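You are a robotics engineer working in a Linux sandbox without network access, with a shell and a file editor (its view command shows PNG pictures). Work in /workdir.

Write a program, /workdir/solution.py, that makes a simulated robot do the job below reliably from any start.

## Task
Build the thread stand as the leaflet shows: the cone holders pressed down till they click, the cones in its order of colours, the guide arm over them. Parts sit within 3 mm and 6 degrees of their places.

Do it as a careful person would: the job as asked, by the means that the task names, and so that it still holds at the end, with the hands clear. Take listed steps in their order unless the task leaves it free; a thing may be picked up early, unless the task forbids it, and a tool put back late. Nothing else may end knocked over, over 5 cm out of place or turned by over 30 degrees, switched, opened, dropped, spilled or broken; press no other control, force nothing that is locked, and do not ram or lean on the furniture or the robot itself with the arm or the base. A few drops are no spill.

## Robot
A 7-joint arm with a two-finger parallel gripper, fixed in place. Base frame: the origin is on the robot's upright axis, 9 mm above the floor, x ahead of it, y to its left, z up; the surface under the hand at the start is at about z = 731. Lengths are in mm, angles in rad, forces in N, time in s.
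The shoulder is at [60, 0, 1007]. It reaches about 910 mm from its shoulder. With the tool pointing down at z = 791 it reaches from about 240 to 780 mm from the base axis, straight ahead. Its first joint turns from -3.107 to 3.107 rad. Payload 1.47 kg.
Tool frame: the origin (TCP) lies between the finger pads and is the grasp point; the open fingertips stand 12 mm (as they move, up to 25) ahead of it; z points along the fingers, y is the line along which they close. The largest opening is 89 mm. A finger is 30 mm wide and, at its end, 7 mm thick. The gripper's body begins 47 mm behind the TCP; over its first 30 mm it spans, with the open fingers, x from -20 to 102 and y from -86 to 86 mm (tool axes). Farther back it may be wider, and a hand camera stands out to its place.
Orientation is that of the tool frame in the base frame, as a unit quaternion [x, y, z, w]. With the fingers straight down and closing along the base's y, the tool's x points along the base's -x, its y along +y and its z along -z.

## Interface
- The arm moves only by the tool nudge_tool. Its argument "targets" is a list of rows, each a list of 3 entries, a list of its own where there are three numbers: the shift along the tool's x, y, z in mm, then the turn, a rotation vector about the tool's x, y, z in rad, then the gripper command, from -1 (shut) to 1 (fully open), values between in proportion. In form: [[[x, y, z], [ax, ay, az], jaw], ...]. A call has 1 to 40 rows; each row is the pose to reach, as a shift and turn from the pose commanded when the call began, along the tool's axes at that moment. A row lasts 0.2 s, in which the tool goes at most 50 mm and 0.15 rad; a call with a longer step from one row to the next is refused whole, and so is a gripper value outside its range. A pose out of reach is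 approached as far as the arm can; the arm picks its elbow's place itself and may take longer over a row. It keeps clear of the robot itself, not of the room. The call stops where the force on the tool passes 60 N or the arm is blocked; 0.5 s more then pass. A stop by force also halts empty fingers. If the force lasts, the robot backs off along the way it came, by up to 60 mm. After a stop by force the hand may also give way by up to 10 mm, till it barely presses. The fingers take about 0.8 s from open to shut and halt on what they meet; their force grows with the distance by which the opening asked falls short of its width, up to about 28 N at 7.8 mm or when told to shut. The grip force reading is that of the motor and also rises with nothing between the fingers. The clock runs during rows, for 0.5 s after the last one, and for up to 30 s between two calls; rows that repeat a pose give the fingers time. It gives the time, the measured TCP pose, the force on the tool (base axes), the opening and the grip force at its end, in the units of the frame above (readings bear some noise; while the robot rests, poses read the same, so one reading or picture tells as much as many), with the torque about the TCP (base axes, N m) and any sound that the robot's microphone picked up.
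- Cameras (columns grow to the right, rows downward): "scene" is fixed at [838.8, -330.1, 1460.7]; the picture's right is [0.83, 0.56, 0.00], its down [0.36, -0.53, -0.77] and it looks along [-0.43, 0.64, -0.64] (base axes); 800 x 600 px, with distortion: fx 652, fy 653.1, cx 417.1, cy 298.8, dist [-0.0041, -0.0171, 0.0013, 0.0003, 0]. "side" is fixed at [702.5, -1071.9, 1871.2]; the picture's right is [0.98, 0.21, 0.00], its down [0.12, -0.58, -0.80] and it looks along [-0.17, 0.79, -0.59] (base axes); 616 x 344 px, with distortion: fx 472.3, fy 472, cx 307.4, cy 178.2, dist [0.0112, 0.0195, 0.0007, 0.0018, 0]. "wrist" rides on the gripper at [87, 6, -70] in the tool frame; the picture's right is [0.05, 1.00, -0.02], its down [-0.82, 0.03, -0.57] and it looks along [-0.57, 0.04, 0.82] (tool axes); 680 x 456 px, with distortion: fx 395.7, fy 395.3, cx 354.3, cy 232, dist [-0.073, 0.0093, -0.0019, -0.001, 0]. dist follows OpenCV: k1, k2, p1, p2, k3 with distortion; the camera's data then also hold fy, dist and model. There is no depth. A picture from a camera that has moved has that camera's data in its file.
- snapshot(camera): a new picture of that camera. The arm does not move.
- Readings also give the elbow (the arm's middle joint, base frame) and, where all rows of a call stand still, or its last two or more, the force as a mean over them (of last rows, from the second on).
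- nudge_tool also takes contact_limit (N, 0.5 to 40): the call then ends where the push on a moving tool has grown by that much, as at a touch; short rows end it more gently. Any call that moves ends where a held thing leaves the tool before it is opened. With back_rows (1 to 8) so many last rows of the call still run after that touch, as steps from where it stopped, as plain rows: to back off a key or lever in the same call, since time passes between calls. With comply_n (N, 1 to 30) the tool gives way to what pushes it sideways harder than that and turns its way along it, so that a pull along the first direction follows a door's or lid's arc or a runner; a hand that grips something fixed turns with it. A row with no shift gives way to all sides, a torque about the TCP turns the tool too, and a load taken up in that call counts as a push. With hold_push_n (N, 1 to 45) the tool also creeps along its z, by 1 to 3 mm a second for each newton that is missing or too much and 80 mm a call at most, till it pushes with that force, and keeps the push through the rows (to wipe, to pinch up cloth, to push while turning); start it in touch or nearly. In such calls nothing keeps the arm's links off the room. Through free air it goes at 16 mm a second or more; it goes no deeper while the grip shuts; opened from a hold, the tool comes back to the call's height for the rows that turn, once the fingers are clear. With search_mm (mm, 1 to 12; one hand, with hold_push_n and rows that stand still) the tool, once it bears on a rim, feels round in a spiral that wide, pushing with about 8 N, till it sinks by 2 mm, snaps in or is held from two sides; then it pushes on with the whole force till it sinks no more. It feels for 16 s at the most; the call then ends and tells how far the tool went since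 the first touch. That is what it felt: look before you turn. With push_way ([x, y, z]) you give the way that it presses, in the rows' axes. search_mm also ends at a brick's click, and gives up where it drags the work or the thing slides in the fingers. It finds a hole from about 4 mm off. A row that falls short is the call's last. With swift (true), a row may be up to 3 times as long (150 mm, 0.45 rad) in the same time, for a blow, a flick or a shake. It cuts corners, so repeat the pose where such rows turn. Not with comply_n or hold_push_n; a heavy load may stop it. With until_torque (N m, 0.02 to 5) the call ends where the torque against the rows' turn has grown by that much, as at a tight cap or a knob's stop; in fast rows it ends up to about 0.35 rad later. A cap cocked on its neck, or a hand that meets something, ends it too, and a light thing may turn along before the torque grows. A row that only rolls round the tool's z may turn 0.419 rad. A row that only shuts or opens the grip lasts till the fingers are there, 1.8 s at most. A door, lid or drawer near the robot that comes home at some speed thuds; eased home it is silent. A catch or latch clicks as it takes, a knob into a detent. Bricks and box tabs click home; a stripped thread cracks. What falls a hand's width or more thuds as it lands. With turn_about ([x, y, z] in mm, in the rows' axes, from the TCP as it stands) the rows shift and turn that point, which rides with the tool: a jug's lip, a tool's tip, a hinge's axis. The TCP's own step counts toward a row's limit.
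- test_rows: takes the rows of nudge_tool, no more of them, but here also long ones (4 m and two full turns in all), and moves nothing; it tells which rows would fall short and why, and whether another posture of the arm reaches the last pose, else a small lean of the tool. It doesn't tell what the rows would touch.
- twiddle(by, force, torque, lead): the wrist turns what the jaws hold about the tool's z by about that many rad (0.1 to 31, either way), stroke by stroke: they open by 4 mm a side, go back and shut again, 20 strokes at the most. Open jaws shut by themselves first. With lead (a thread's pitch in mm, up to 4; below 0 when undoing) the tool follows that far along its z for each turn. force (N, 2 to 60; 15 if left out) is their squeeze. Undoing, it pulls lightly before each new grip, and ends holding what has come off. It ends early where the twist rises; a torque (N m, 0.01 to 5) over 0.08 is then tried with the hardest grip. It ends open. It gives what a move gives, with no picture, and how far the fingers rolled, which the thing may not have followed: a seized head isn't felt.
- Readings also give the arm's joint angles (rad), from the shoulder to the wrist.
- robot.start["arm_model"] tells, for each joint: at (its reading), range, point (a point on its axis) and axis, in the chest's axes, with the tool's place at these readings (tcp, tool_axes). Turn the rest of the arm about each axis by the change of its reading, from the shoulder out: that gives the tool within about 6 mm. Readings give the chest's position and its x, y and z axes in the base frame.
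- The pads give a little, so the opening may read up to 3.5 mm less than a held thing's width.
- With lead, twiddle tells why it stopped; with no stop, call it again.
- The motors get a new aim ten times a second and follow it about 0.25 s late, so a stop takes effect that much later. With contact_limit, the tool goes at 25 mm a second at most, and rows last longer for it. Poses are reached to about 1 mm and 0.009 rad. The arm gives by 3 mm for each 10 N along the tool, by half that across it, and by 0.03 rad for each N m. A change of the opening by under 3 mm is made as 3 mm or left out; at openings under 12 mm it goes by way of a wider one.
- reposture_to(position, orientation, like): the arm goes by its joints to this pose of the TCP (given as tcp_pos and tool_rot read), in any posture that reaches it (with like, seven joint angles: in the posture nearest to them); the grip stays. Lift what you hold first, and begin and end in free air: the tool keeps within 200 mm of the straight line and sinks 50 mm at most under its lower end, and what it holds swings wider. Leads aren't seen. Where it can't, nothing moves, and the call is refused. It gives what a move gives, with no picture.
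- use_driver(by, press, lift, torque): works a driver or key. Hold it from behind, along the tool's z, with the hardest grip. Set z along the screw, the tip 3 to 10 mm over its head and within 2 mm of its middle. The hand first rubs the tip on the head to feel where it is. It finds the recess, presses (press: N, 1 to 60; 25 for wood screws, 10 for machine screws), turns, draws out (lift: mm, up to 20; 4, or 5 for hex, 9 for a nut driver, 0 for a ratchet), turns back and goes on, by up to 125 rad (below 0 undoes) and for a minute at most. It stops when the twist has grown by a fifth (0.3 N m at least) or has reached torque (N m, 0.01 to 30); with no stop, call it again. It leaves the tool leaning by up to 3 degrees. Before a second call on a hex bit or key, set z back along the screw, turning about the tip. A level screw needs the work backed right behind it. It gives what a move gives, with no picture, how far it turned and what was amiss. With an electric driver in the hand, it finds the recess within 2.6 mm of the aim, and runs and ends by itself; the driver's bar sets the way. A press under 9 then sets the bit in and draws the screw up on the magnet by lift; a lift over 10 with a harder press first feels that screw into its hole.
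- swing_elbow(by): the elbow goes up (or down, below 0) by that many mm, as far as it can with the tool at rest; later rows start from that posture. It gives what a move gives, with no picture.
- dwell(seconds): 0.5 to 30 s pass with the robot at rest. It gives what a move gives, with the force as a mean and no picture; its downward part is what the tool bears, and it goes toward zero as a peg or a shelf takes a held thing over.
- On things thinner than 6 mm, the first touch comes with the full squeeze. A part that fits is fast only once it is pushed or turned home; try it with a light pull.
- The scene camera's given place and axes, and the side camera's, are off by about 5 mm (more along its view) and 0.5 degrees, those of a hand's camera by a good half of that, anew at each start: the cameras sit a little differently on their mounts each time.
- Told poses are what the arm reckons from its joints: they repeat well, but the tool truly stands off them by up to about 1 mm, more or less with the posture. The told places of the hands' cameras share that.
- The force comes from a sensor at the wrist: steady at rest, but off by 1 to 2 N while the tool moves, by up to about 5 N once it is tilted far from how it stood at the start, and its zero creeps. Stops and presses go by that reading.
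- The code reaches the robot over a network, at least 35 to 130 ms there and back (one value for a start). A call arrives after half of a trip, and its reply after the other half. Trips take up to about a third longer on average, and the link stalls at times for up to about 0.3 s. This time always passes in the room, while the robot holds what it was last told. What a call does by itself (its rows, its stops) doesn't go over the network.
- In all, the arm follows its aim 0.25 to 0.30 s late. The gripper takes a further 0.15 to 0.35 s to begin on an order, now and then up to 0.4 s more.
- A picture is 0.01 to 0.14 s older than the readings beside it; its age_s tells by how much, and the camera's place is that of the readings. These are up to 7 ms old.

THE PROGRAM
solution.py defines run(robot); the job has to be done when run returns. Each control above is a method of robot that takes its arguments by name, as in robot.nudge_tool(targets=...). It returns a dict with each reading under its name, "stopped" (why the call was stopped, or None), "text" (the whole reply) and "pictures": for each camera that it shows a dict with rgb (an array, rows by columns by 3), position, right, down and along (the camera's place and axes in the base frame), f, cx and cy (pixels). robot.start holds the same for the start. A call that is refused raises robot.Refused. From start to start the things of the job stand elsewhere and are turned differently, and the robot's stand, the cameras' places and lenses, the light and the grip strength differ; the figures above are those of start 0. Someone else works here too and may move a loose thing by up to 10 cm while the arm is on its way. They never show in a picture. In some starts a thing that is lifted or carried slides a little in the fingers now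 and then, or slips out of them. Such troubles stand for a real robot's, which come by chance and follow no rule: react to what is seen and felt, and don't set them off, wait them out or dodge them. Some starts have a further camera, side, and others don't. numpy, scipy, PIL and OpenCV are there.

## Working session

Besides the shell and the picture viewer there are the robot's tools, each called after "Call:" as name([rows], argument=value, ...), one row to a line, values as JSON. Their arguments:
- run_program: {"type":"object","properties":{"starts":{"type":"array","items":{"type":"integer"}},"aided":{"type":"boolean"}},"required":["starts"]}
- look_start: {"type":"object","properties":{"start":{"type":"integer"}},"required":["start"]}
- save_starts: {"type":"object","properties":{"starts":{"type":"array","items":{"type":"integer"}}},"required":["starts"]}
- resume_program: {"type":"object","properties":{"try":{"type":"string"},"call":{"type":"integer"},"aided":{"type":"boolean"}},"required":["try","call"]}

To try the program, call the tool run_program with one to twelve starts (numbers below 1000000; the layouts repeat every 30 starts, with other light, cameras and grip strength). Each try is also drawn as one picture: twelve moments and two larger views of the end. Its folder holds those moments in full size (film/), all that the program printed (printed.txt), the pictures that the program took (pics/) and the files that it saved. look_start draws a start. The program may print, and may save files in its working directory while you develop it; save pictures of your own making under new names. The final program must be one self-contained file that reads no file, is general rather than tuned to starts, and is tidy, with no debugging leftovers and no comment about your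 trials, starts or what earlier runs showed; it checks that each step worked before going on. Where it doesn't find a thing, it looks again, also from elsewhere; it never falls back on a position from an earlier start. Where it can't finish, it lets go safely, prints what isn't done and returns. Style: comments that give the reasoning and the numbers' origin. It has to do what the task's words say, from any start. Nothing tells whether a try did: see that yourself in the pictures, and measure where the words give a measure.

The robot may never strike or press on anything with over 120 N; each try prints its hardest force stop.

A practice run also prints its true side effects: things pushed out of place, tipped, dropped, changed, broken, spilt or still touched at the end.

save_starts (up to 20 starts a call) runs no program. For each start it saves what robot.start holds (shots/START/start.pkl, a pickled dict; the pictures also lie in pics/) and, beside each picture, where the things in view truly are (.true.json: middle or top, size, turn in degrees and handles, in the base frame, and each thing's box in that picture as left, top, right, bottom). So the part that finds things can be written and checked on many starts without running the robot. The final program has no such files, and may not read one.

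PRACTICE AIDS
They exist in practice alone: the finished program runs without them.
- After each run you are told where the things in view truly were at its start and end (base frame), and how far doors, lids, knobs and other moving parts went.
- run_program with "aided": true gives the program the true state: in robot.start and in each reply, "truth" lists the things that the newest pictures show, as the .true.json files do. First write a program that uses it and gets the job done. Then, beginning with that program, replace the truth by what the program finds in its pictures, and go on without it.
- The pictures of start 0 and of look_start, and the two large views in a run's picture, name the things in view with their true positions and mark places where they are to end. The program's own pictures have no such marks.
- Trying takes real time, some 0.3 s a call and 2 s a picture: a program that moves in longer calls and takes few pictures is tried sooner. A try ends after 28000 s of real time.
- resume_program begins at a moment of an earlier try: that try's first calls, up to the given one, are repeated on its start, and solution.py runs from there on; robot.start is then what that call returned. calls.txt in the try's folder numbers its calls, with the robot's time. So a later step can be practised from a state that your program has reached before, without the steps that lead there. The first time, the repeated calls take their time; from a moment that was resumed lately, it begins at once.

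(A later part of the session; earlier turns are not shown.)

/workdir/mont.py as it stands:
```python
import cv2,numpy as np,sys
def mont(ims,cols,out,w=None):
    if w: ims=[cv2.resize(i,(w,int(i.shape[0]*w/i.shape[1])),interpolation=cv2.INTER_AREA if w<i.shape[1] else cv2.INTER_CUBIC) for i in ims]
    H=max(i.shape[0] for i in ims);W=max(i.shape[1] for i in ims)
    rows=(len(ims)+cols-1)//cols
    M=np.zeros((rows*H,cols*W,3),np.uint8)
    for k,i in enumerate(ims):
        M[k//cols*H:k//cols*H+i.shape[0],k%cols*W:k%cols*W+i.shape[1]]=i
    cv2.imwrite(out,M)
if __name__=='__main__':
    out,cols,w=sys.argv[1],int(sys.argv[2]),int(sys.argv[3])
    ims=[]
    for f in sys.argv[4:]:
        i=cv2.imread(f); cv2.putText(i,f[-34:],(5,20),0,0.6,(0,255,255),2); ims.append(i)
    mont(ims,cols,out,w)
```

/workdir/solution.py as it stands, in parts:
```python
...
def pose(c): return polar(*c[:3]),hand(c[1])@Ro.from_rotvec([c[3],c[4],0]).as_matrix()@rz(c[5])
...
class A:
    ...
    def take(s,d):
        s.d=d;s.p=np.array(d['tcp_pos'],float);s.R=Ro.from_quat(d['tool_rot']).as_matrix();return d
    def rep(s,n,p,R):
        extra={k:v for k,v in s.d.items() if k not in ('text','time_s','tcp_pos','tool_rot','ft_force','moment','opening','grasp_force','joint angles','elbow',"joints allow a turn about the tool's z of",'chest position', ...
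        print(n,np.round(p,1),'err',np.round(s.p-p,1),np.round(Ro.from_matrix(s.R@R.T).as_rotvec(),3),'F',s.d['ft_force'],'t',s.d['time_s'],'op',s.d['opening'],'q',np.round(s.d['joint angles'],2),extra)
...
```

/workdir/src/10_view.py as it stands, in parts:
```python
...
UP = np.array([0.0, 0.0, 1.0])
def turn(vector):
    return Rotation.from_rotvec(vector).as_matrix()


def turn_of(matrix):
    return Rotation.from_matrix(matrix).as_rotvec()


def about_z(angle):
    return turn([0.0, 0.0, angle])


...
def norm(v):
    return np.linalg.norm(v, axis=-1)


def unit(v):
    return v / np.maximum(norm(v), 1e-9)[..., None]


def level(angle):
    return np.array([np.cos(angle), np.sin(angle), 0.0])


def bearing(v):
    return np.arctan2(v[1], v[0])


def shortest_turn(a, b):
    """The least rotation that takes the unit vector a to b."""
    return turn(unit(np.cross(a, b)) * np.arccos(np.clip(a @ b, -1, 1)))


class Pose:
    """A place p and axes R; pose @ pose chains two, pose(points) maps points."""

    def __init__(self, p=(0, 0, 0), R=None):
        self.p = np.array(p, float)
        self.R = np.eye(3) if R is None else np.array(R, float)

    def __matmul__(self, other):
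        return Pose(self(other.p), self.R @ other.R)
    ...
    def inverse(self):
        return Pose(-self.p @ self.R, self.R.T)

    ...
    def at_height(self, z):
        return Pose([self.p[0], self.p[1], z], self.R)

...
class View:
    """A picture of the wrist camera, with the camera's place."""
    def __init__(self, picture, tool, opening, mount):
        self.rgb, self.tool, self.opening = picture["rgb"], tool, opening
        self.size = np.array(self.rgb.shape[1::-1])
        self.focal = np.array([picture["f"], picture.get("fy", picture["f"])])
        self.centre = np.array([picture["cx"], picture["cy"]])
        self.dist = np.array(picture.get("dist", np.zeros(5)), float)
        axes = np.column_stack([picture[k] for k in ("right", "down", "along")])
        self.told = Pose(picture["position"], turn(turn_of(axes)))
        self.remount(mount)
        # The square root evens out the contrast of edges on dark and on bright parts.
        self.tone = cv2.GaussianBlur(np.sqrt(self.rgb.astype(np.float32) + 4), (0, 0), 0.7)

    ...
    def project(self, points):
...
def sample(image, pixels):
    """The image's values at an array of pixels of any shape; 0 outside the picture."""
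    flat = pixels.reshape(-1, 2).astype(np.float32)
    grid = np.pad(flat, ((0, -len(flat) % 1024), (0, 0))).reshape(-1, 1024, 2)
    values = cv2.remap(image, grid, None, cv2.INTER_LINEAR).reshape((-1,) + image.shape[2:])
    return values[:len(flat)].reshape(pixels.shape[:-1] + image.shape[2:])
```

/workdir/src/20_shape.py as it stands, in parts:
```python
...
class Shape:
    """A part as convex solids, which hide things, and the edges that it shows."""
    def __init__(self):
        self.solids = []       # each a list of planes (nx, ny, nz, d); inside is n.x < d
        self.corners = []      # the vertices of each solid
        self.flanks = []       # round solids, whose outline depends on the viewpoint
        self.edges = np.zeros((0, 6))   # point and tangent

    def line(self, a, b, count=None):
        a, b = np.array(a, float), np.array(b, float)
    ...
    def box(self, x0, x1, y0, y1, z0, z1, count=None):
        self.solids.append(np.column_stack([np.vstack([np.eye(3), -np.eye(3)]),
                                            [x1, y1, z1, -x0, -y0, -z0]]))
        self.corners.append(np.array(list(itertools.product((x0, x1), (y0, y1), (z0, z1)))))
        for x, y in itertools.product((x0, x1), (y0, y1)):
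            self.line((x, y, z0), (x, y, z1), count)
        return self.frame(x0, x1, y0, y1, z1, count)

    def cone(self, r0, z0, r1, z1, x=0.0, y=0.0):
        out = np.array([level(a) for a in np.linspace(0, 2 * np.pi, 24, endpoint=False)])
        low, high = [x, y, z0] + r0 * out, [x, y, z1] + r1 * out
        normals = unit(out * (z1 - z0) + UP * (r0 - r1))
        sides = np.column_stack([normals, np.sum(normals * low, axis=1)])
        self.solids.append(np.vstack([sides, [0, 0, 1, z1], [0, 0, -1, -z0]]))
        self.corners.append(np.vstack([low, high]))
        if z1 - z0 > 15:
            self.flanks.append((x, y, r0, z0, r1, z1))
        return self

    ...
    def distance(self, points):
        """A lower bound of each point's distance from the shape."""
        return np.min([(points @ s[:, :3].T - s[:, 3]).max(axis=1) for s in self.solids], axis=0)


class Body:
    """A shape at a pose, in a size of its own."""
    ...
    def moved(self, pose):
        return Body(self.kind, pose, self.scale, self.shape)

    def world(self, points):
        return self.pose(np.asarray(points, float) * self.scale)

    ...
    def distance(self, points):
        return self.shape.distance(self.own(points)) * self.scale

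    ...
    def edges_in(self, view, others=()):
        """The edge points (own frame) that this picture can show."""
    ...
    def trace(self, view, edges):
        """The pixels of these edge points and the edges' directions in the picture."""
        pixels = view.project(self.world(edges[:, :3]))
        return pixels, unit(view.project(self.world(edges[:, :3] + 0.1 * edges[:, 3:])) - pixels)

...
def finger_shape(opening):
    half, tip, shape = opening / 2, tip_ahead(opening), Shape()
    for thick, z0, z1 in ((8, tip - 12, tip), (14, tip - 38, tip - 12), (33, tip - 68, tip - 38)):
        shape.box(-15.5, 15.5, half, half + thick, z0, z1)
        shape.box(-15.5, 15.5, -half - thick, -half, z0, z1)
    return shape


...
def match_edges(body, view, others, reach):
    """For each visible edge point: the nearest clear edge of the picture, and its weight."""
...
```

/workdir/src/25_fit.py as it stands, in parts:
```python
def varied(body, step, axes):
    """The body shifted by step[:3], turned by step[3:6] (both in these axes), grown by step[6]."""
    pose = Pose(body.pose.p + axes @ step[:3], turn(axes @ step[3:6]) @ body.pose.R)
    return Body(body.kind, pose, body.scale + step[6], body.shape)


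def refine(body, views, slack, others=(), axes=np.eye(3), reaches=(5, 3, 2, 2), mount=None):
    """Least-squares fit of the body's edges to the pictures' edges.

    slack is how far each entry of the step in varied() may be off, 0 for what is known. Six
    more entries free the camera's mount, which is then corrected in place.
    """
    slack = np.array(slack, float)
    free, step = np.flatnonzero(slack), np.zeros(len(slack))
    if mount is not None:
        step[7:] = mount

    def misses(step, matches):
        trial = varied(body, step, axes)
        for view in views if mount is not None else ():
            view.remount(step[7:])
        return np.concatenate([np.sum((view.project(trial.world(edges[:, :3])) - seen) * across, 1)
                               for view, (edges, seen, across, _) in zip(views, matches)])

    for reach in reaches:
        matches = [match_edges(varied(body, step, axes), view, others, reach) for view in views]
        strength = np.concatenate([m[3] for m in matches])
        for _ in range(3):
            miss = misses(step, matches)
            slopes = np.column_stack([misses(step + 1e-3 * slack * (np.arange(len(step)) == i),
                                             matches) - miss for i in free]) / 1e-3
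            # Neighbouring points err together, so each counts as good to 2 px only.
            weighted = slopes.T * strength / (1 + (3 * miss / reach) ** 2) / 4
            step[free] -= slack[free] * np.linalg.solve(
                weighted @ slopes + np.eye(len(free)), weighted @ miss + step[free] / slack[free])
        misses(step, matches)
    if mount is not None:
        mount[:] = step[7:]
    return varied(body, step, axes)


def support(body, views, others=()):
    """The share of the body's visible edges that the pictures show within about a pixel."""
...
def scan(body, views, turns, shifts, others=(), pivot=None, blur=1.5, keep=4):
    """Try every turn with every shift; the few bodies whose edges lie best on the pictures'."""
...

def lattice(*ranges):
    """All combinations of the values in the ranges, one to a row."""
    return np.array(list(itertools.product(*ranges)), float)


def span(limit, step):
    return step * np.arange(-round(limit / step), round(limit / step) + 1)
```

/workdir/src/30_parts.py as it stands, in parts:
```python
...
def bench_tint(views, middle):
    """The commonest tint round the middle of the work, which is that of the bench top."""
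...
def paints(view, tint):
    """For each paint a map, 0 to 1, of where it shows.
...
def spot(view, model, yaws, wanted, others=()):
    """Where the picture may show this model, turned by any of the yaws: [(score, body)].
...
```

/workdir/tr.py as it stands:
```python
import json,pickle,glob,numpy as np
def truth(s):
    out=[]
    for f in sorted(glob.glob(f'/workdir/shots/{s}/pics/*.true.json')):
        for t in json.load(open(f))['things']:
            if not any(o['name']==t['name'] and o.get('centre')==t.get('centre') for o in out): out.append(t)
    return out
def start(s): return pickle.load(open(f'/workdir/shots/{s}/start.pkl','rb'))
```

View /workdir/v/a.png

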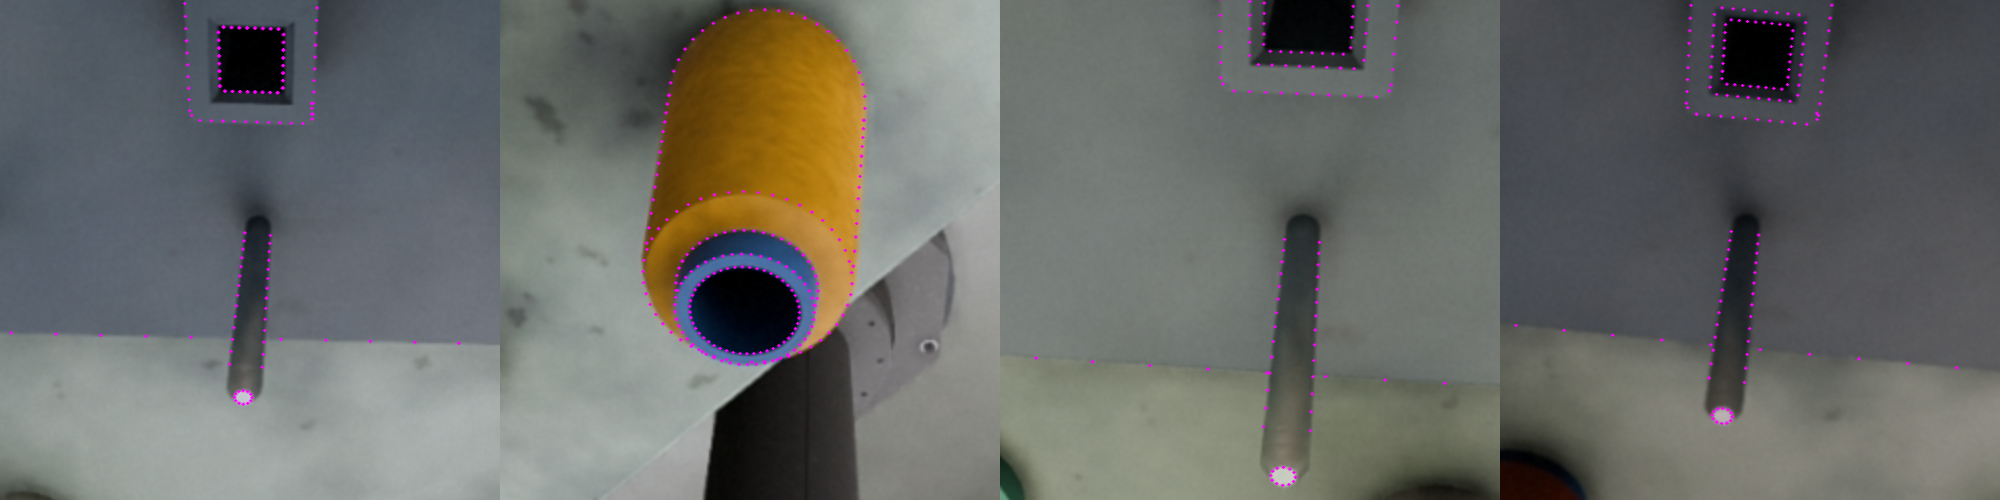

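```bash
cd /workdir; sed -i 's/((0, -len(flat) % 1024), (0, 0))/((0, 1024 - len(flat) % 1024), (0, 0))/' src/10_view.py
cat > src/00_head.py <<'E'
"""Build the thread stand: dishes, cushions, holders, cones, mast, guide arm."""

import functools
import itertools

import cv2
import numpy as np
from scipy.spatial.transform import Rotation


class Trouble(Exception):
    """A step did not work; the message says what was seen or felt."""


E
cat > src/40_arm.py <<'E'
# ---------------------------------------------------------------- the arm

WIDE_OPEN = 89.0


def hand_axes(heading, lean=0.0):
    """Fingers down, the camera on the side given by heading, the fingers leaning that way."""
    return about_z(heading) @ turn([0, -lean, 0]) @ np.diag([1.0, -1.0, -1.0])


def to_segment(points, a, b):
    share = np.clip((points - a) @ (b - a) / ((b - a) @ (b - a)), 0, 1)
    return norm(points - a - share[:, None] * (b - a))


class Arm:
    """Moves and readings in the base frame, and the arm's reach and bulk."""

    def __init__(self, robot):
        self.robot, self.jaw, self.heard = robot, 1.0, []
        self.mount = np.zeros(6)
        self.read(robot.start)
        model = robot.start["arm_model"]
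        points, axes = np.array(model["point"]), np.array(model["axis"])
        self.shoulder = points[1] + robot.start["chest position"]
        self.upper_arm, self.forearm = norm(points[3] - points[1]), norm(points[5] - points[3])
        self.wrist_back = (model["tcp"] - points[5]) @ axes[6]
        self.wrist_aside = norm(np.cross(model["tcp"] - points[5], axes[6]))
        self.crank = np.arccos(unit(points[5] - points[3]) @ axes[4])
        self.lens = self.tool.inverse()(robot.start["pictures"]["wrist"]["position"])

    def read(self, reply):
        self.reply = reply
        self.tool = Pose(reply["tcp_pos"], Rotation.from_quat(reply["tool_rot"]).as_matrix())
        self.force, self.opening = np.array(reply["ft_force"], float), reply["opening"]
        return reply

    def look(self):
        picture = self.robot.snapshot(camera="wrist")["pictures"]["wrist"]
        return View(picture, self.tool, self.opening, self.mount)

    # The shoulder's upright axis is the middle of these cylinder coordinates.

    def azimuth(self, p):
        return bearing(p - self.shoulder)

    def radius(self, p):
        return norm((p - self.shoulder)[..., :2])

    def place(self, radius, azimuth, z):
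        return self.shoulder * [1, 1, 0] + radius * level(azimuth) + z * UP

    def coordinates(self, tool):
        """Radius, azimuth, height, two of lean, and roll. Roll 0 has the camera on the outside;
        the last joint has its stop where the roll is half a turn."""
        R = hand_axes(self.azimuth(tool.p)).T @ tool.R
        lean = shortest_turn(UP, R[:, 2])
        return np.array([self.radius(tool.p), self.azimuth(tool.p), tool.p[2],
                         *turn_of(lean)[:2], bearing((lean.T @ R)[:, 0])])

    def arc(self, start, goal):
        """Poses from start to goal, round the shoulder and never through the last joint's stop."""
        a, b = self.coordinates(start), self.coordinates(goal)
        d = np.abs(b - a)
        length = norm([d[0], max(a[0], b[0]) * d[1], d[2]])
        steps = max(1, int(np.ceil(max(length / 40, (d[1] + norm(d[3:])) / 0.14))))
        return [Pose(self.place(*c[:3]), hand_axes(c[1]) @ turn([c[3], c[4], 0]) @ about_z(c[5]))
                for c in np.linspace(a, b, steps + 1)[1:]]

    @staticmethod
    def line(start, goal, step=35.0):
        shift, spin = goal.p - start.p, turn_of(goal.R @ start.R.T)
        steps = max(1, int(np.ceil(max(norm(shift) / step, norm(spin) / 0.13))))
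        return [Pose(start.p + t * shift, turn(t * spin) @ start.R)
                for t in np.linspace(0, 1, steps + 1)[1:]]

    def posture(self, tool):
        """With the elbow up: (spare reach in mm, elbow, wrist, the forearm's direction)."""
        z = tool.R[:, 2]
        outward = unit(np.cross(z, np.cross(level(self.azimuth(tool.p)), -UP)))
        aside = outward
        for _ in range(3):
            wrist = tool.p - self.wrist_back * z - self.wrist_aside * aside
            reach, way = norm(wrist - self.shoulder), unit(wrist - self.shoulder)
            hinge = unit(np.cross(way, UP))
            rise = np.arccos(np.clip((self.upper_arm ** 2 + reach ** 2 - self.forearm ** 2)
                                     / (2 * self.upper_arm * reach), -1, 1))
            elbow = self.shoulder + self.upper_arm * turn(rise * hinge) @ way
            forearm = turn(-self.crank * hinge) @ unit(wrist - elbow)
            # The wrist's offset lies in the plane of forearm and tool.
            bend = forearm - (forearm @ z) * z
            aside = unit(bend * np.sign(bend @ outward) + 0.05 * outward)
        return self.upper_arm + self.forearm - reach, elbow, wrist, forearm

    def reaches(self, tool):
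        # 8 mm keeps the elbow bent; 2.7 rad of roll keeps off the last joint's stop at 3.05.
        return self.posture(tool)[0] > 8 and abs(self.coordinates(tool)[5]) < 2.7

    @functools.lru_cache(maxsize=None)
    def hand_shape(self, opening):
        """Fingers, knuckles and body as the task states them, then the camera and its bracket."""
        shape, (x, y, z), wide = Shape(), self.lens, max(opening / 2 + 42, 55)
        shape.solids += finger_shape(opening).solids
        shape.corners += finger_shape(opening).corners
        shape.box(-20, 20, -wide, wide, -90, -47).box(-52, 40, -55, 55, -160, -77)
        shape.box(x - 18, x + 30, y - 24, y + 24, z - 35, z + 12).box(35, x, -12, 12, -140, z - 12)
        return shape

    def hand(self, tool, opening):
        return Body("hand", tool, shape=self.hand_shape(round(opening)))

    def room(self, tool, opening, points, held=None):
        """The least distance of these points from the hand, what it holds, wrist and forearm."""
        _, elbow, wrist, forearm = self.posture(tool)
        z = tool.R[:, 2]
        crook, knee = tool.p - self.wrist_back * z, wrist - 190 * forearm
        # The links' radii as the pictures show them, and 10 mm for the elbow's free choice.
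        links = ((tool.p - 150 * z, crook, 48), (crook, wrist, 70), (wrist, knee, 58),
                 (knee, elbow, 70))
        tall = points[points[:, 2] > min(wrist[2], tool.p[2] - 150 * z[2]) - 130]
        near = points[norm(points - tool.p + 70 * z) < 210]
        gaps = [to_segment(tall, a, b) - radius for a, b, radius in links]
        gaps.append(self.hand(tool, opening).distance(near))
        if held is not None:
            load = held.moved(tool @ held.pose)
            gaps.append(load.distance(points[norm(points - load.middle()) < 190]))
        return np.concatenate(gaps + [[60.0]]).min()

    def follow(self, poses, **options):
        """Go through the poses. Gives the reason if the robot stopped on the way."""
        for first in range(0, len(poses), 40):
            steps = [self.tool.inverse() @ pose for pose in poses[first:first + 40]]
            rows = [[s.p.tolist(), turn_of(s.R).tolist(), self.jaw] for s in steps]
            if self.read(self.robot.nudge_tool(targets=rows, **options))["stopped"]:
                return self.reply["stopped"]
        return None

    def move(self, goal, step=35.0, **options):
        return self.follow(self.line(self.tool, goal, step), **options)

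    def grip(self, opening):
        self.jaw = float(np.clip(2 * opening / WIDE_OPEN - 1, -1, 1))
        self.read(self.robot.nudge_tool(targets=[[[0, 0, 0], [0, 0, 0], self.jaw]] * 2))

    def repose(self, goal):
        """Go there by the joints, into the plain posture with the elbow up."""
        roll = self.coordinates(goal)[5]
        self.read(self.robot.reposture_to(
            position=goal.p.tolist(), orientation=Rotation.from_matrix(goal.R).as_quat().tolist(),
            like=[float(self.azimuth(goal.p)), 0.0, 0.0, 1.8, 0.0, 1.2, float(roll)]))


E
python3 - <<'E'
s=open('/workdir/src/20_shape.py').read()
s=s.replace('''        self.edges = np.zeros((0, 6))   # point and tangent
''','''        self.edges = np.zeros((0, 6))   # point and tangent
        self.skin = []         # points all over each solid, for keeping clear of it
''')
s=s.replace('''        for x, y in itertools.product((x0, x1), (y0, y1)):
''','''        grid = lattice(*(np.linspace(a, b, int(np.clip((b - a) / 6, 2, 30)))
                         for a, b in ((x0, x1), (y0, y1), (z0, z1))))
        self.skin.append(grid[np.any((grid == [x0, y0, z0]) | (grid == [x1, y1, z1]), axis=1)])
        for x, y in itertools.product((x0, x1), (y0, y1)):
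''')
s=s.replace('''        if z1 - z0 > 15:
''','''        self.skin.append(np.vstack(np.linspace(low, high, int(2 + (z1 - z0) / 10))))
        if z1 - z0 > 15:
''')
open('/workdir/src/20_shape.py','w').write(s)
s=open('/workdir/src/25_fit.py').read()
i=s.index('def lattice');tail=s[i:];open('/workdir/src/25_fit.py','w').write(s[:i])
s=open('/workdir/src/10_view.py').read()
s=s.replace('class Pose:',tail+'class Pose:');open('/workdir/src/10_view.py','w').write(s)
E
cat > src/50_bench.py <<'E'
# ---------------------------------------------------------------- what stands where on the bench

def yaws_of(kind):
    return np.arange(0, SYMMETRY.get(kind, 0.01), np.pi / 24)


def find_base(views, rough_z):
    """The base, which also gives the bench's height and the set's size; None if not seen."""
    found = [(score, body, view) for view in views for scale in (0.95, 1.02, 1.09, 1.16)
             for score, body in spot(view, Body("base", Pose([0, 0, rough_z]), scale),
                                     yaws_of("base"), lambda p: True)]
    if not found:
        return None
    # The best picture is one that shows all of it, near its middle.
    _, base, view = max(found, key=lambda f: f[0] - norm(f[2].project(f[1].middle())
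                                                         - f[2].centre) / 1500)
    # The silhouette fits both ways round; the edges of pins and socket tell which is right.
    trials = [refine(trial, [view], [8, 8, 0, 0, 0, 0.1, 0.05], reaches=(6, 4, 3, 2))
              for half in (0, np.pi)
              for trial in scan(base, [view], [about_z(half + a) for a in span(0.09, 0.03)],
                                lattice(span(8, 2), span(8, 2), [0]), pivot=base.middle(),
                                blur=2.5, keep=2)]
    base = max(trials, key=lambda b: support(b, [view]))
    # One picture can't tell near and small from far and large; the others can.
    eye = view.camera.p
    trials = [Body("base", Pose(eye + k * (base.pose.p - eye), base.pose.R), k * base.scale)
              for k in 1 + span(0.07, 0.005)]
    base = max(trials, key=lambda b: support(b, views))
    base = refine(base, views, [8, 8, 8, 0, 0, 0.05, 0.03])
    return base if support(base, views) > 0.3 else None


def track(body, view, others=(), shift=4.0, spin=0.0):
    """The body fitted afresh, as it stands on the bench within this shift and turn."""
    grid = span(shift, min(1.5, shift / 3))
    turns = [about_z(a) for a in span(spin, 0.02)]
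    trials = scan(body, [view], turns, lattice(grid, grid, [0]), others, body.middle(), keep=3)
    slack = [4, 4, 0, 0, 0, 0.05 * (body.kind in SYMMETRY or spin > 0), 0]
    return max((refine(b, [view], slack, others) for b in trials),
               key=lambda b: support(b, [view], others))


def calibrate(base, views, mount):
    """Fit the base and the camera's mount together to pictures from several sides."""
    # Each picture is first fitted alone, so that its edges are told apart in spite of the mount.
    guides = [refine(track(base, view, shift=12, spin=0.02), [view], [6, 6, 6, .01, .01, .02, 0])
              for view in views]
    # The task gives the mount's error as about 3 mm and 0.3 degrees.
    slack = [10, 10, 10, 0, 0, 0.05, 0.03] + [3] * 3 + [0.005] * 3
    return refine(base, views, slack, reaches=(2, 3, 2, 2), mount=mount, guides=guides)


def gather(views, model, wanted, others=()):
    """The places where several pictures agree on such a part: [(score, body)], the best first."""
    groups = []
    for score, body in sorted((hit for view in views
                               for hit in spot(view, model, yaws_of(model.kind), wanted, others)),
                              key=lambda hit: -hit[0]):
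        group = next((g for g in groups if norm(g[1].middle() - body.middle()) < 20), None)
        if group is None:
            groups.append([[score], body])
        else:
            group[0].append(score)
    return sorted(((scores[0] + 0.1 * sum(s - 0.6 for s in scores[1:3] if s > 0.6), body)
                   for scores, body in groups), key=lambda hit: -hit[0])


E
python3 - <<'E'
s=open('/workdir/src/25_fit.py').read()
s=s.replace('''reaches=(5, 3, 2, 2), mount=None):''','''reaches=(5, 3, 2, 2),
           mount=None, guides=None):''')
s=s.replace('''which is then corrected in place.
''','''which is then corrected in place. guides, one body for
    each picture, tell where to look for the edges in the first round.
''')
s=s.replace('''        matches = [match_edges(varied(body, step, axes), view, others, reach) for view in views]
''','''        matches = [match_edges(guide, view, others, reach) for view, guide
                   in zip(views, guides or [varied(body, step, axes)] * len(views))]
        outlier, guides = 10 if guides else reach / 3, None
''').replace('(3 * miss / reach)','(miss / outlier)')
open('/workdir/src/25_fit.py','w').write(s)
E
cat > dev.py <<'E'

# ======== DEV ========
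import pickle as _pk, time as _tm, traceback as _tb, builtins as _bi
np.set_printoptions(precision=2, suppress=True, linewidth=200)
_log = open('log.txt', 'w'); _views = []
def LOG(*a): _bi.print(*a, file=_log, flush=True)
def print(*a): LOG('PRINT', *a); _bi.print(*a)
_look, _read, _run = Arm.look, Arm.read, run
def _who(n=3): return '<'.join(f.name for f in _tb.extract_stack()[::-1] if f.name not in ('_who','_l','_r','follow','look','<lambda>','<listcomp>'))[:44]
def _l(self):
    v = _look(self)
    _views.append(dict(rgb=cv2.imencode('.png', v.rgb)[1], position=v.told.p, right=v.told.R[:, 0], down=v.told.R[:, 1], along=v.told.R[:, 2], f=v.focal[0], fy=v.focal[1], cx=v.centre[0], cy=v.centre[1], dist=v.dist, p=v.tool.p, R=v.tool.R, opening=v.opening, mount=self.mount.copy(), tag=_who(), bodies=[]))
    v.rec = _views[-1]; v.n = len(_views) - 1
    LOG('  VIEW', v.n, _who())
    return v
_skip = ('text','time_s','tcp_pos','tool_rot','ft_force','moment','opening','grasp_force','joint angles','elbow',"joints allow a turn about the tool's z of",'chest position','chest axes','truth','pictures','arm_model')
def _r(self, reply):
    _read(self, reply)
    LOG('   ', reply['time_s'], _who(), self.tool.p, 'F', self.force, 'op', reply['opening'], reply['grasp_force'], 'q', np.round(reply['joint angles'], 1), {k: v for k, v in reply.items() if k not in _skip and v is not None} or '')
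    return reply
Arm.look, Arm.read = _l, _r
def REC(view, body):
    if body is not None and hasattr(view, 'rec'): view.rec['bodies'].append((body.kind, body.pose.p, body.pose.R, body.scale))
def run(robot):
    t0 = _tm.time()
    try: _run(robot)
    finally:
        _pk.dump(_views, open('views.pkl', 'wb')); LOG('real', _tm.time() - t0, 'cpu', _tm.process_time())
E
cat > exp1.py <<'E'
def run(robot):
    arm = Arm(robot)
    c = robot.start["pictures"]["scene"]
    middle = c["position"] + c["along"] * (740 - c["position"][2]) / c["along"][2]
    a0 = arm.azimuth(middle)
    arm.move(arm.tool.at_height(max(arm.tool.p[2], 1130)))
    views = []
    for i, a in enumerate(a0 + np.linspace(-0.9, 0.9, 5)):
        goal = Pose(arm.place(490, a, 1280), hand_axes(a, 0.55))
        arm.repose(goal)
        views.append(arm.look())
    tint = bench_tint(views, middle)
    for v in views: v.paint = paints(v, tint)
    base = find_base(views, 740)
    LOG('BASE0', base.pose.p, base.pose.yaw, base.scale, support(base, views))
    z = base.pose.p[2]
    rest = gather(views, Body('rest', Pose([0, 0, z]), base.scale), lambda p: 200 < arm.radius(p) < 1000)[0][1]
    h = base.pose.yaw + np.pi / 2
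    m = base.world([0, 20, 30])
    arm.repose(Pose(m * [1, 1, 0] + [0, 0, z + 400], hand_axes(h, 1.1)))
    arm.look()
    close = []
    mast = np.linspace(rest.pose.p, rest.pose.p + [0, 0, 275], 40)
    for dh, lean, hz in ((0, 0.45, 230), (1.5, 0.15, 200), (0, 0, 160), (-1.5, 0.15, 200)):
        R = hand_axes(h + dh, lean)
        goal = Pose(m * [1, 1, 0] + [0, 0, z + hz], R)
        LOG('room', arm.room(goal, 89, mast))
        if min(arm.room(p, 89, mast) for p in arm.arc(arm.tool, goal)) < 15: continue
        arm.follow(arm.arc(arm.tool, goal))
        close.append(arm.look())
    base = calibrate(base, close, arm.mount)
    for v in close: REC(v, base); v.rec['mount'] = arm.mount.copy()
    LOG('BASE1', base.pose.p, base.world([0, 21.15, 0]), np.degrees(base.pose.yaw), base.scale, [support(base, [v]) for v in close], arm.mount[:3], np.degrees(arm.mount[3:]))
E
cat src/[0-5]*.py exp1.py dev.py > solution.py
```

```text
(no output)
```

Call:
run_program(starts=[0,3,4])

```text
start 0: the program ran to its end; ended at 31 s after 21 calls; force stops 0; side effects: none; picture: runs/006_start0/film.png
truly, at the start (base frame, mm): spool dish middle [473.0, 527.0, 736.0], turned -144.0 degrees; spool cushion middle [199.0, 503.0, 736.0], turned 98.0 degrees; gold topstitch cone middle [612.0, 0.0, 782.0], turned -6.0 degrees; spool dish middle [56.0, 492.0, 736.0], turned 73.0 degrees; spool cushion middle [255.0, 342.0, 736.0], turned 5.0 degrees; rust topstitch cone middle [643.0, 99.0, 782.0], turned 33.0 degrees; spool dish middle [157.0, 696.0, 736.0], turned 38.0 degrees; spool cushion middle [108.0, 604.0, 736.0], turned -18.0 degrees; navy topstitch cone middle [506.0, 121.0, 782.0], turned -57.0 degrees; square mast middle [636.0, 260.0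, 857.0], turned 145.0 degrees; thread guide arm middle [343.0, 610.0, 746.0], turned -9.0 degrees; cone holder middle [748.0, 114.0, 751.0], turned 134.0 degrees; cone holder middle [304.0, 267.0, 751.0], turned 125.0 degrees; cone holder middle [586.0, 167.0, 751.0], turned -73.0 degrees; thread stand base middle [457.0, 381.0, 775.0], turned -24.0 degrees
truly, at the end (base frame, mm): spool dish middle [473.0, 527.0, 736.0], turned -144.0 degrees; spool cushion middle [199.0, 503.0, 736.0], turned 98.0 degrees; gold topstitch cone middle [612.0, 0.0, 782.0], turned -6.0 degrees; spool dish middle [56.0, 492.0, 736.0], turned 73.0 degrees; spool cushion middle [255.0, 342.0, 736.0], turned 5.0 degrees; rust topstitch cone middle [643.0, 99.0, 782.0], turned 33.0 degrees; spool dish middle [157.0, 696.0, 736.0], turned 38.0 degrees; spool cushion middle [108.0, 604.0, 736.0], turned -18.0 degrees; navy topstitch cone middle [506.0, 121.0, 782.0], turned -57.0 degrees; square mast middle [636.0, 260.0, 857.0], turned 145.0 degrees; thread guide arm middle [343.0, 610.0, 746.0], turned -9.0 degrees; cone holder middle [748.0, 114.0, 751.0], turned 134.0 degrees; cone holder middle [304.0, 267.0, 751.0], turned 125.0 degrees; cone holder middle [586.0, 167.0, 751.0], turned -73.0 degrees; thread stand base middle [457.0, 381.0, 775.0], turned -24.0 degrees; mast rest middle [636.0, 260.0, 748.0], turned -44.0 degrees

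start 3: the program ran to its end; ended at 29 s after 21 calls; force stops 0; side effects: none; picture: runs/006_start3/film.png
truly, at the start (base frame, mm): spool dish middle [610.0, 30.0, 754.0], turned -49.0 degrees; spool cushion middle [595.0, 172.0, 754.0], turned -22.0 degrees; gold topstitch cone middle [607.0, -131.0, 806.0], turned 126.0 degrees; spool dish middle [524.0, 475.0, 754.0], turned 67.0 degrees; spool cushion middle [462.0, 212.0, 754.0], turned 31.0 degrees; rust topstitch cone middle [351.0, -291.0, 806.0], turned -179.0 degrees; spool dish middle [471.0, 352.0, 754.0], turned -66.0 degrees; spool cushion middle [343.0, 128.0, 754.0], turned -92.0 degrees; navy topstitch cone middle [324.0, -33.0, 806.0], turned 171.0 degrees; square mast middle [574.0, -237.0, 889.0], turned -170.0 degrees; thread guide arm middle [693.0, 413.0, 765.0], turned -114.0 degrees; cone holder middle [555.0, -357.0, 771.0], turned 170.0 degrees; cone holder middle [285.0, -146.0, 771.0], turned 119.0 degrees; cone holder middle [378.0, -227.0, 771.0], turned 91.0 degrees; thread stand base middle [472.0, 5.0, 798.0], turned -94.0 degrees; thread stand leaflet middle [813.0, 52.0, 881.0], turned -99.0 degrees
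truly, at the end (base frame, mm): spool dish middle [610.0, 30.0, 754.0], turned -49.0 degrees; spool cushion middle [595.0, 172.0, 754.0], turned -22.0 degrees; gold topstitch cone middle [607.0, -131.0, 806.0], turned 126.0 degrees; spool dish middle [524.0, 475.0, 754.0], turned 67.0 degrees; spool cushion middle [462.0, 212.0, 754.0], turned 31.0 degrees; rust topstitch cone middle [351.0, -291.0, 806.0], turned -179.0 degrees; spool dish middle [471.0, 352.0, 754.0], turned -66.0 degrees; spool cushion middle [343.0, 128.0, 754.0], turned -92.0 degrees; navy topstitch cone middle [324.0, -33.0, 806.0], turned 171.0 degrees; square mast middle [574.0, -237.0, 889.0], turned -170.0 degrees; thread guide arm middle [693.0, 413.0, 765.0], turned -114.0 degrees; cone holder middle [555.0, -357.0, 771.0], turned 170.0 degrees; cone holder middle [285.0, -146.0, 771.0], turned 119.0 degrees; cone holder middle [378.0, -227.0, 771.0], turned 91.0 degrees; thread stand base middle [472.0, 5.0, 798.0], turned -94.0 degrees; mast rest middle [574.0, -237.0, 768.0], turned -72.0 degrees

start 4: the program ran to its end; ended at 30 s after 21 calls; force stops 0; side effects: none; picture: runs/006_start4/film.png
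truly, at the start (base frame, mm): spool dish middle [638.0, -138.0, 741.0], turned 15.0 degrees; spool cushion middle [516.0, 283.0, 740.0], turned -161.0 degrees; gold topstitch cone middle [311.0, -529.0, 786.0], turned 2.0 degrees; spool dish middle [349.0, 136.0, 741.0], turned 60.0 degrees; spool cushion middle [603.0, -19.0, 740.0], turned 179.0 degrees; rust topstitch cone middle [315.0, -109.0, 786.0], turned -102.0 degrees; spool dish middle [623.0, 323.0, 741.0], turned 65.0 degrees; spool cushion middle [340.0, 255.0, 740.0], turned -139.0 degrees; navy topstitch cone middle [461.0, -457.0, 786.0], turned 74.0 degrees; square mast middle [602.0, -366.0, 860.0], turned -115.0 degrees; thread guide arm middle [543.0, 130.0, 750.0], turned -61.0 degrees; cone holder middle [344.0, -288.0, 755.0], turned -94.0 degrees; cone holder middle [346.0, -628.0, 755.0], turned -90.0 degrees; cone holder middle [471.0, -646.0, 755.0], turned 59.0 degrees; thread stand base middle [471.0, -147.0, 779.0], turned -78.0 degrees; thread stand leaflet middle [803.0, -54.0, 868.0], turned -91.0 degrees
truly, at the end (base frame, mm): spool dish middle [638.0, -138.0, 741.0], turned 15.0 degrees; spool cushion middle [516.0, 283.0, 740.0], turned -161.0 degrees; gold topstitch cone middle [311.0, -529.0, 786.0], turned 2.0 degrees; spool dish middle [349.0, 136.0, 741.0], turned 60.0 degrees; spool cushion middle [603.0, -19.0, 740.0], turned 179.0 degrees; rust topstitch cone middle [315.0, -109.0, 786.0], turned -102.0 degrees; spool dish middle [623.0, 323.0, 741.0], turned 65.0 degrees; spool cushion middle [340.0, 255.0, 740.0], turned -139.0 degrees; navy topstitch cone middle [461.0, -457.0, 786.0], turned 74.0 degrees; square mast middle [602.0, -366.0, 860.0], turned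 -115.0 degrees; thread guide arm middle [543.0, 130.0, 750.0], turned -61.0 degrees; cone holder middle [344.0, -288.0, 755.0], turned -94.0 degrees; cone holder middle [346.0, -628.0, 755.0], turned -90.0 degrees; cone holder middle [471.0, -646.0, 755.0], turned 59.0 degrees; thread stand base middle [471.0, -147.0, 779.0], turned -78.0 degrees; mast rest middle [602.0, -366.0, 752.0], turned -115.0 degrees
```

```bash
cd /workdir; grep -E "BASE|real|room" runs/006*/log.txt | cut -c1-330
```

```text
runs/006_start0/log.txt:BASE0 [447.95 363.07 732.97] -0.41557940057161175 0.9846149141592799 0.7162565313884085
runs/006_start0/log.txt:room 60.0
runs/006_start0/log.txt:room 60.0
runs/006_start0/log.txt:room 60.0
runs/006_start0/log.txt:room 60.0
runs/006_start0/log.txt:BASE1 [449.   361.57 731.29] [457.36 380.58 731.29] -23.756344911985718 0.9822644392556776 [np.float64(0.8564492464244721), np.float64(0.8326579841767854), np.float64(0.8695141122634059), np.float64(0.8168752351956511)] [ 1.97 -1.36  3.53] [-0.05  0.18 -0.16]
runs/006_start0/log.txt:real 27.043265342712402 cpu 5.333562502
runs/006_start3/log.txt:BASE0 [450.07  10.44 751.38] -1.6229272574082376 1.0887135124652256 0.68576861270471
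runs/006_start3/log.txt:room 60.0
runs/006_start3/log.txt:room 60.0
runs/006_start3/log.txt:room 60.0
runs/006_start3/log.txt:room 60.0
runs/006_start3/log.txt:BASE1 [449.37   6.43 749.02] [472.55   5.17 749.02] -93.12078667265195 1.0975827524040151 [np.float64(0.8245406555444783), np.float64(0.8258503897637581), np.float64(0.8026754696197678), np.float64(0.7498789267894047)] [ 3.81 -0.33  2.1 ] [-0.16  0.16 -0.28]
runs/006_start3/log.txt:real 25.713358402252197 cpu 4.718214586
runs/006_start4/log.txt:BASE0 [ 450.   -150.35  742.88] -1.3642236349465713 0.9636429289071764 0.7389495057332912
runs/006_start4/log.txt:room 60.0
runs/006_start4/log.txt:room 60.0
runs/006_start4/log.txt:room 60.0
runs/006_start4/log.txt:room 60.0
runs/006_start4/log.txt:BASE1 [ 450.97 -151.21  735.81] [ 471.09 -146.96  735.81] -78.08572108786609 0.9721668178044649 [np.float64(0.8119308979153758), np.float64(0.7768201475731984), np.float64(0.7828929293252339), np.float64(0.7315302773343255)] [ 2.06 -0.79  2.16] [ 0.16 -0.27 -0.01]
runs/006_start4/log.txt:real 27.16055655479431 cpu 4.933398124
```

```bash
cd /workdir; cat > off.py <<'E'
import glob,sys,time,pickle
for f in sorted(glob.glob('/workdir/src/*.py')): exec(compile(open(f).read(),f,'exec'))
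from tr import *
from mont import mont
np.set_printoptions(precision=2,suppress=True,linewidth=200)
def load(run,idx=None,mount=None):
    P=pickle.load(open(f'/workdir/runs/{run}/views.pkl','rb'));V=[]
    for i in (range(len(P)) if idx is None else idx):
        if i>=len(P):break
        p=dict(P[i]);p['rgb']=cv2.imdecode(p['rgb'],1)
        v=View(p,Pose(p['p'],p['R']),p['opening'],P[-1]['mount'] if mount is None else mount);v.tag=p['tag'];v.n=i%len(P)
        v.bodies=[Body(k,Pose(a,R),s) for k,a,R,s in p['bodies']];V.append(v)
    return V
def draw(v,bodies=None,k=1,gam=0.8):
    im=cv2.resize((255*(v.rgb[...,::-1]/255.)**gam).astype(np.uint8),None,fx=k,fy=k,interpolation=cv2.INTER_CUBIC)
    for b in (v.bodies if bodies is None else bodies):
        for q in (b.trace(v,b.edges_in(v))[0]+.5)*k-.5: cv2.circle(im,tuple(int(x) for x in np.round(q*8)),7,(255,0,255),-1,16,3)
    cv2.putText(im,f'{v.n} {v.tag[:30]}',(5,20),0,0.6,(0,255,255),2)
    return im
class FakeRobot:
    def __init__(s,st): s.start=start(st)
def painted(V,st):
    c=start(st)['pictures']['scene'];m=c['position']+c['along']*(740-c['position'][2])/c['along'][2]
    t=bench_tint(V[:5],m)
    for v in V:v.paint=paints(v,t)
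    return V
if __name__=='__main__':
    V=load(sys.argv[1],eval(sys.argv[2]));mont([draw(v) for v in V],int(sys.argv[3]),'/workdir/v/a.png',int(sys.argv[4]))
E
cat > t2.py <<'E'
from off import *
ims=[]
for st in (0,3,4):
    V=painted(load(f'006_start{st}'),st);base=V[-1].bodies[0];z=base.pose.p[2];v=V[5]
    model=Body('leaflet',Pose([0,0,z+1],turn([PAGE_SLOPE,0,0])))
    f=spot(v,model,bearing(v.camera.R[:,2])-np.pi/2+span(1.0,0.1),lambda p:True)
    print([round(s,2) for s,b in f],[(t['centre'],t['yaw']) for t in truth(st) if 'leaf' in t['name']])
    if f:
        b=refine(f[0][1],[v],[30,30,0,0,0,.2,0],reaches=(16,10,6,4));b=refine(b,V[:6],[30,30,5,.05,.05,.2,.03],reaches=(8,6,4,3,2))
        print(b.pose.p-[0,0,z],b.middle(),np.degrees(b.pose.yaw),np.degrees(b.pose.tilt),b.scale,support(b,[v]))
        ims.append(draw(v,[b]))
        g=np.stack(np.meshgrid(np.arange(-210,210,.7),np.arange(315,0,-.7),[0]),-1)[:,:,0]
        ims.append(sample(v.rgb,v.project(b.world(g)))[...,::-1])
    else: ims+=[draw(v),cv2.cvtColor((v.paint['paper']*255).astype(np.uint8),8)]
mont(ims,2,'v/a.png',600)
E
python3 t2.py
```

```text
[0.57] []
[620.4  528.88   1.59] [672.89 591.13 859.72] -38.17147782286206 57.69060935153511 0.9569450036098519 0.634217481131888
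[] [([813.0, 52.0, 881.0], -99.0)]
[0.42] [([803.0, -54.0, 868.0], -91.0)]
[721.5  -22.44   1.19] [804.42 -16.94 867.82] -84.74615975380458 57.95606932874723 0.9840270165972651 0.18866780744104114
```

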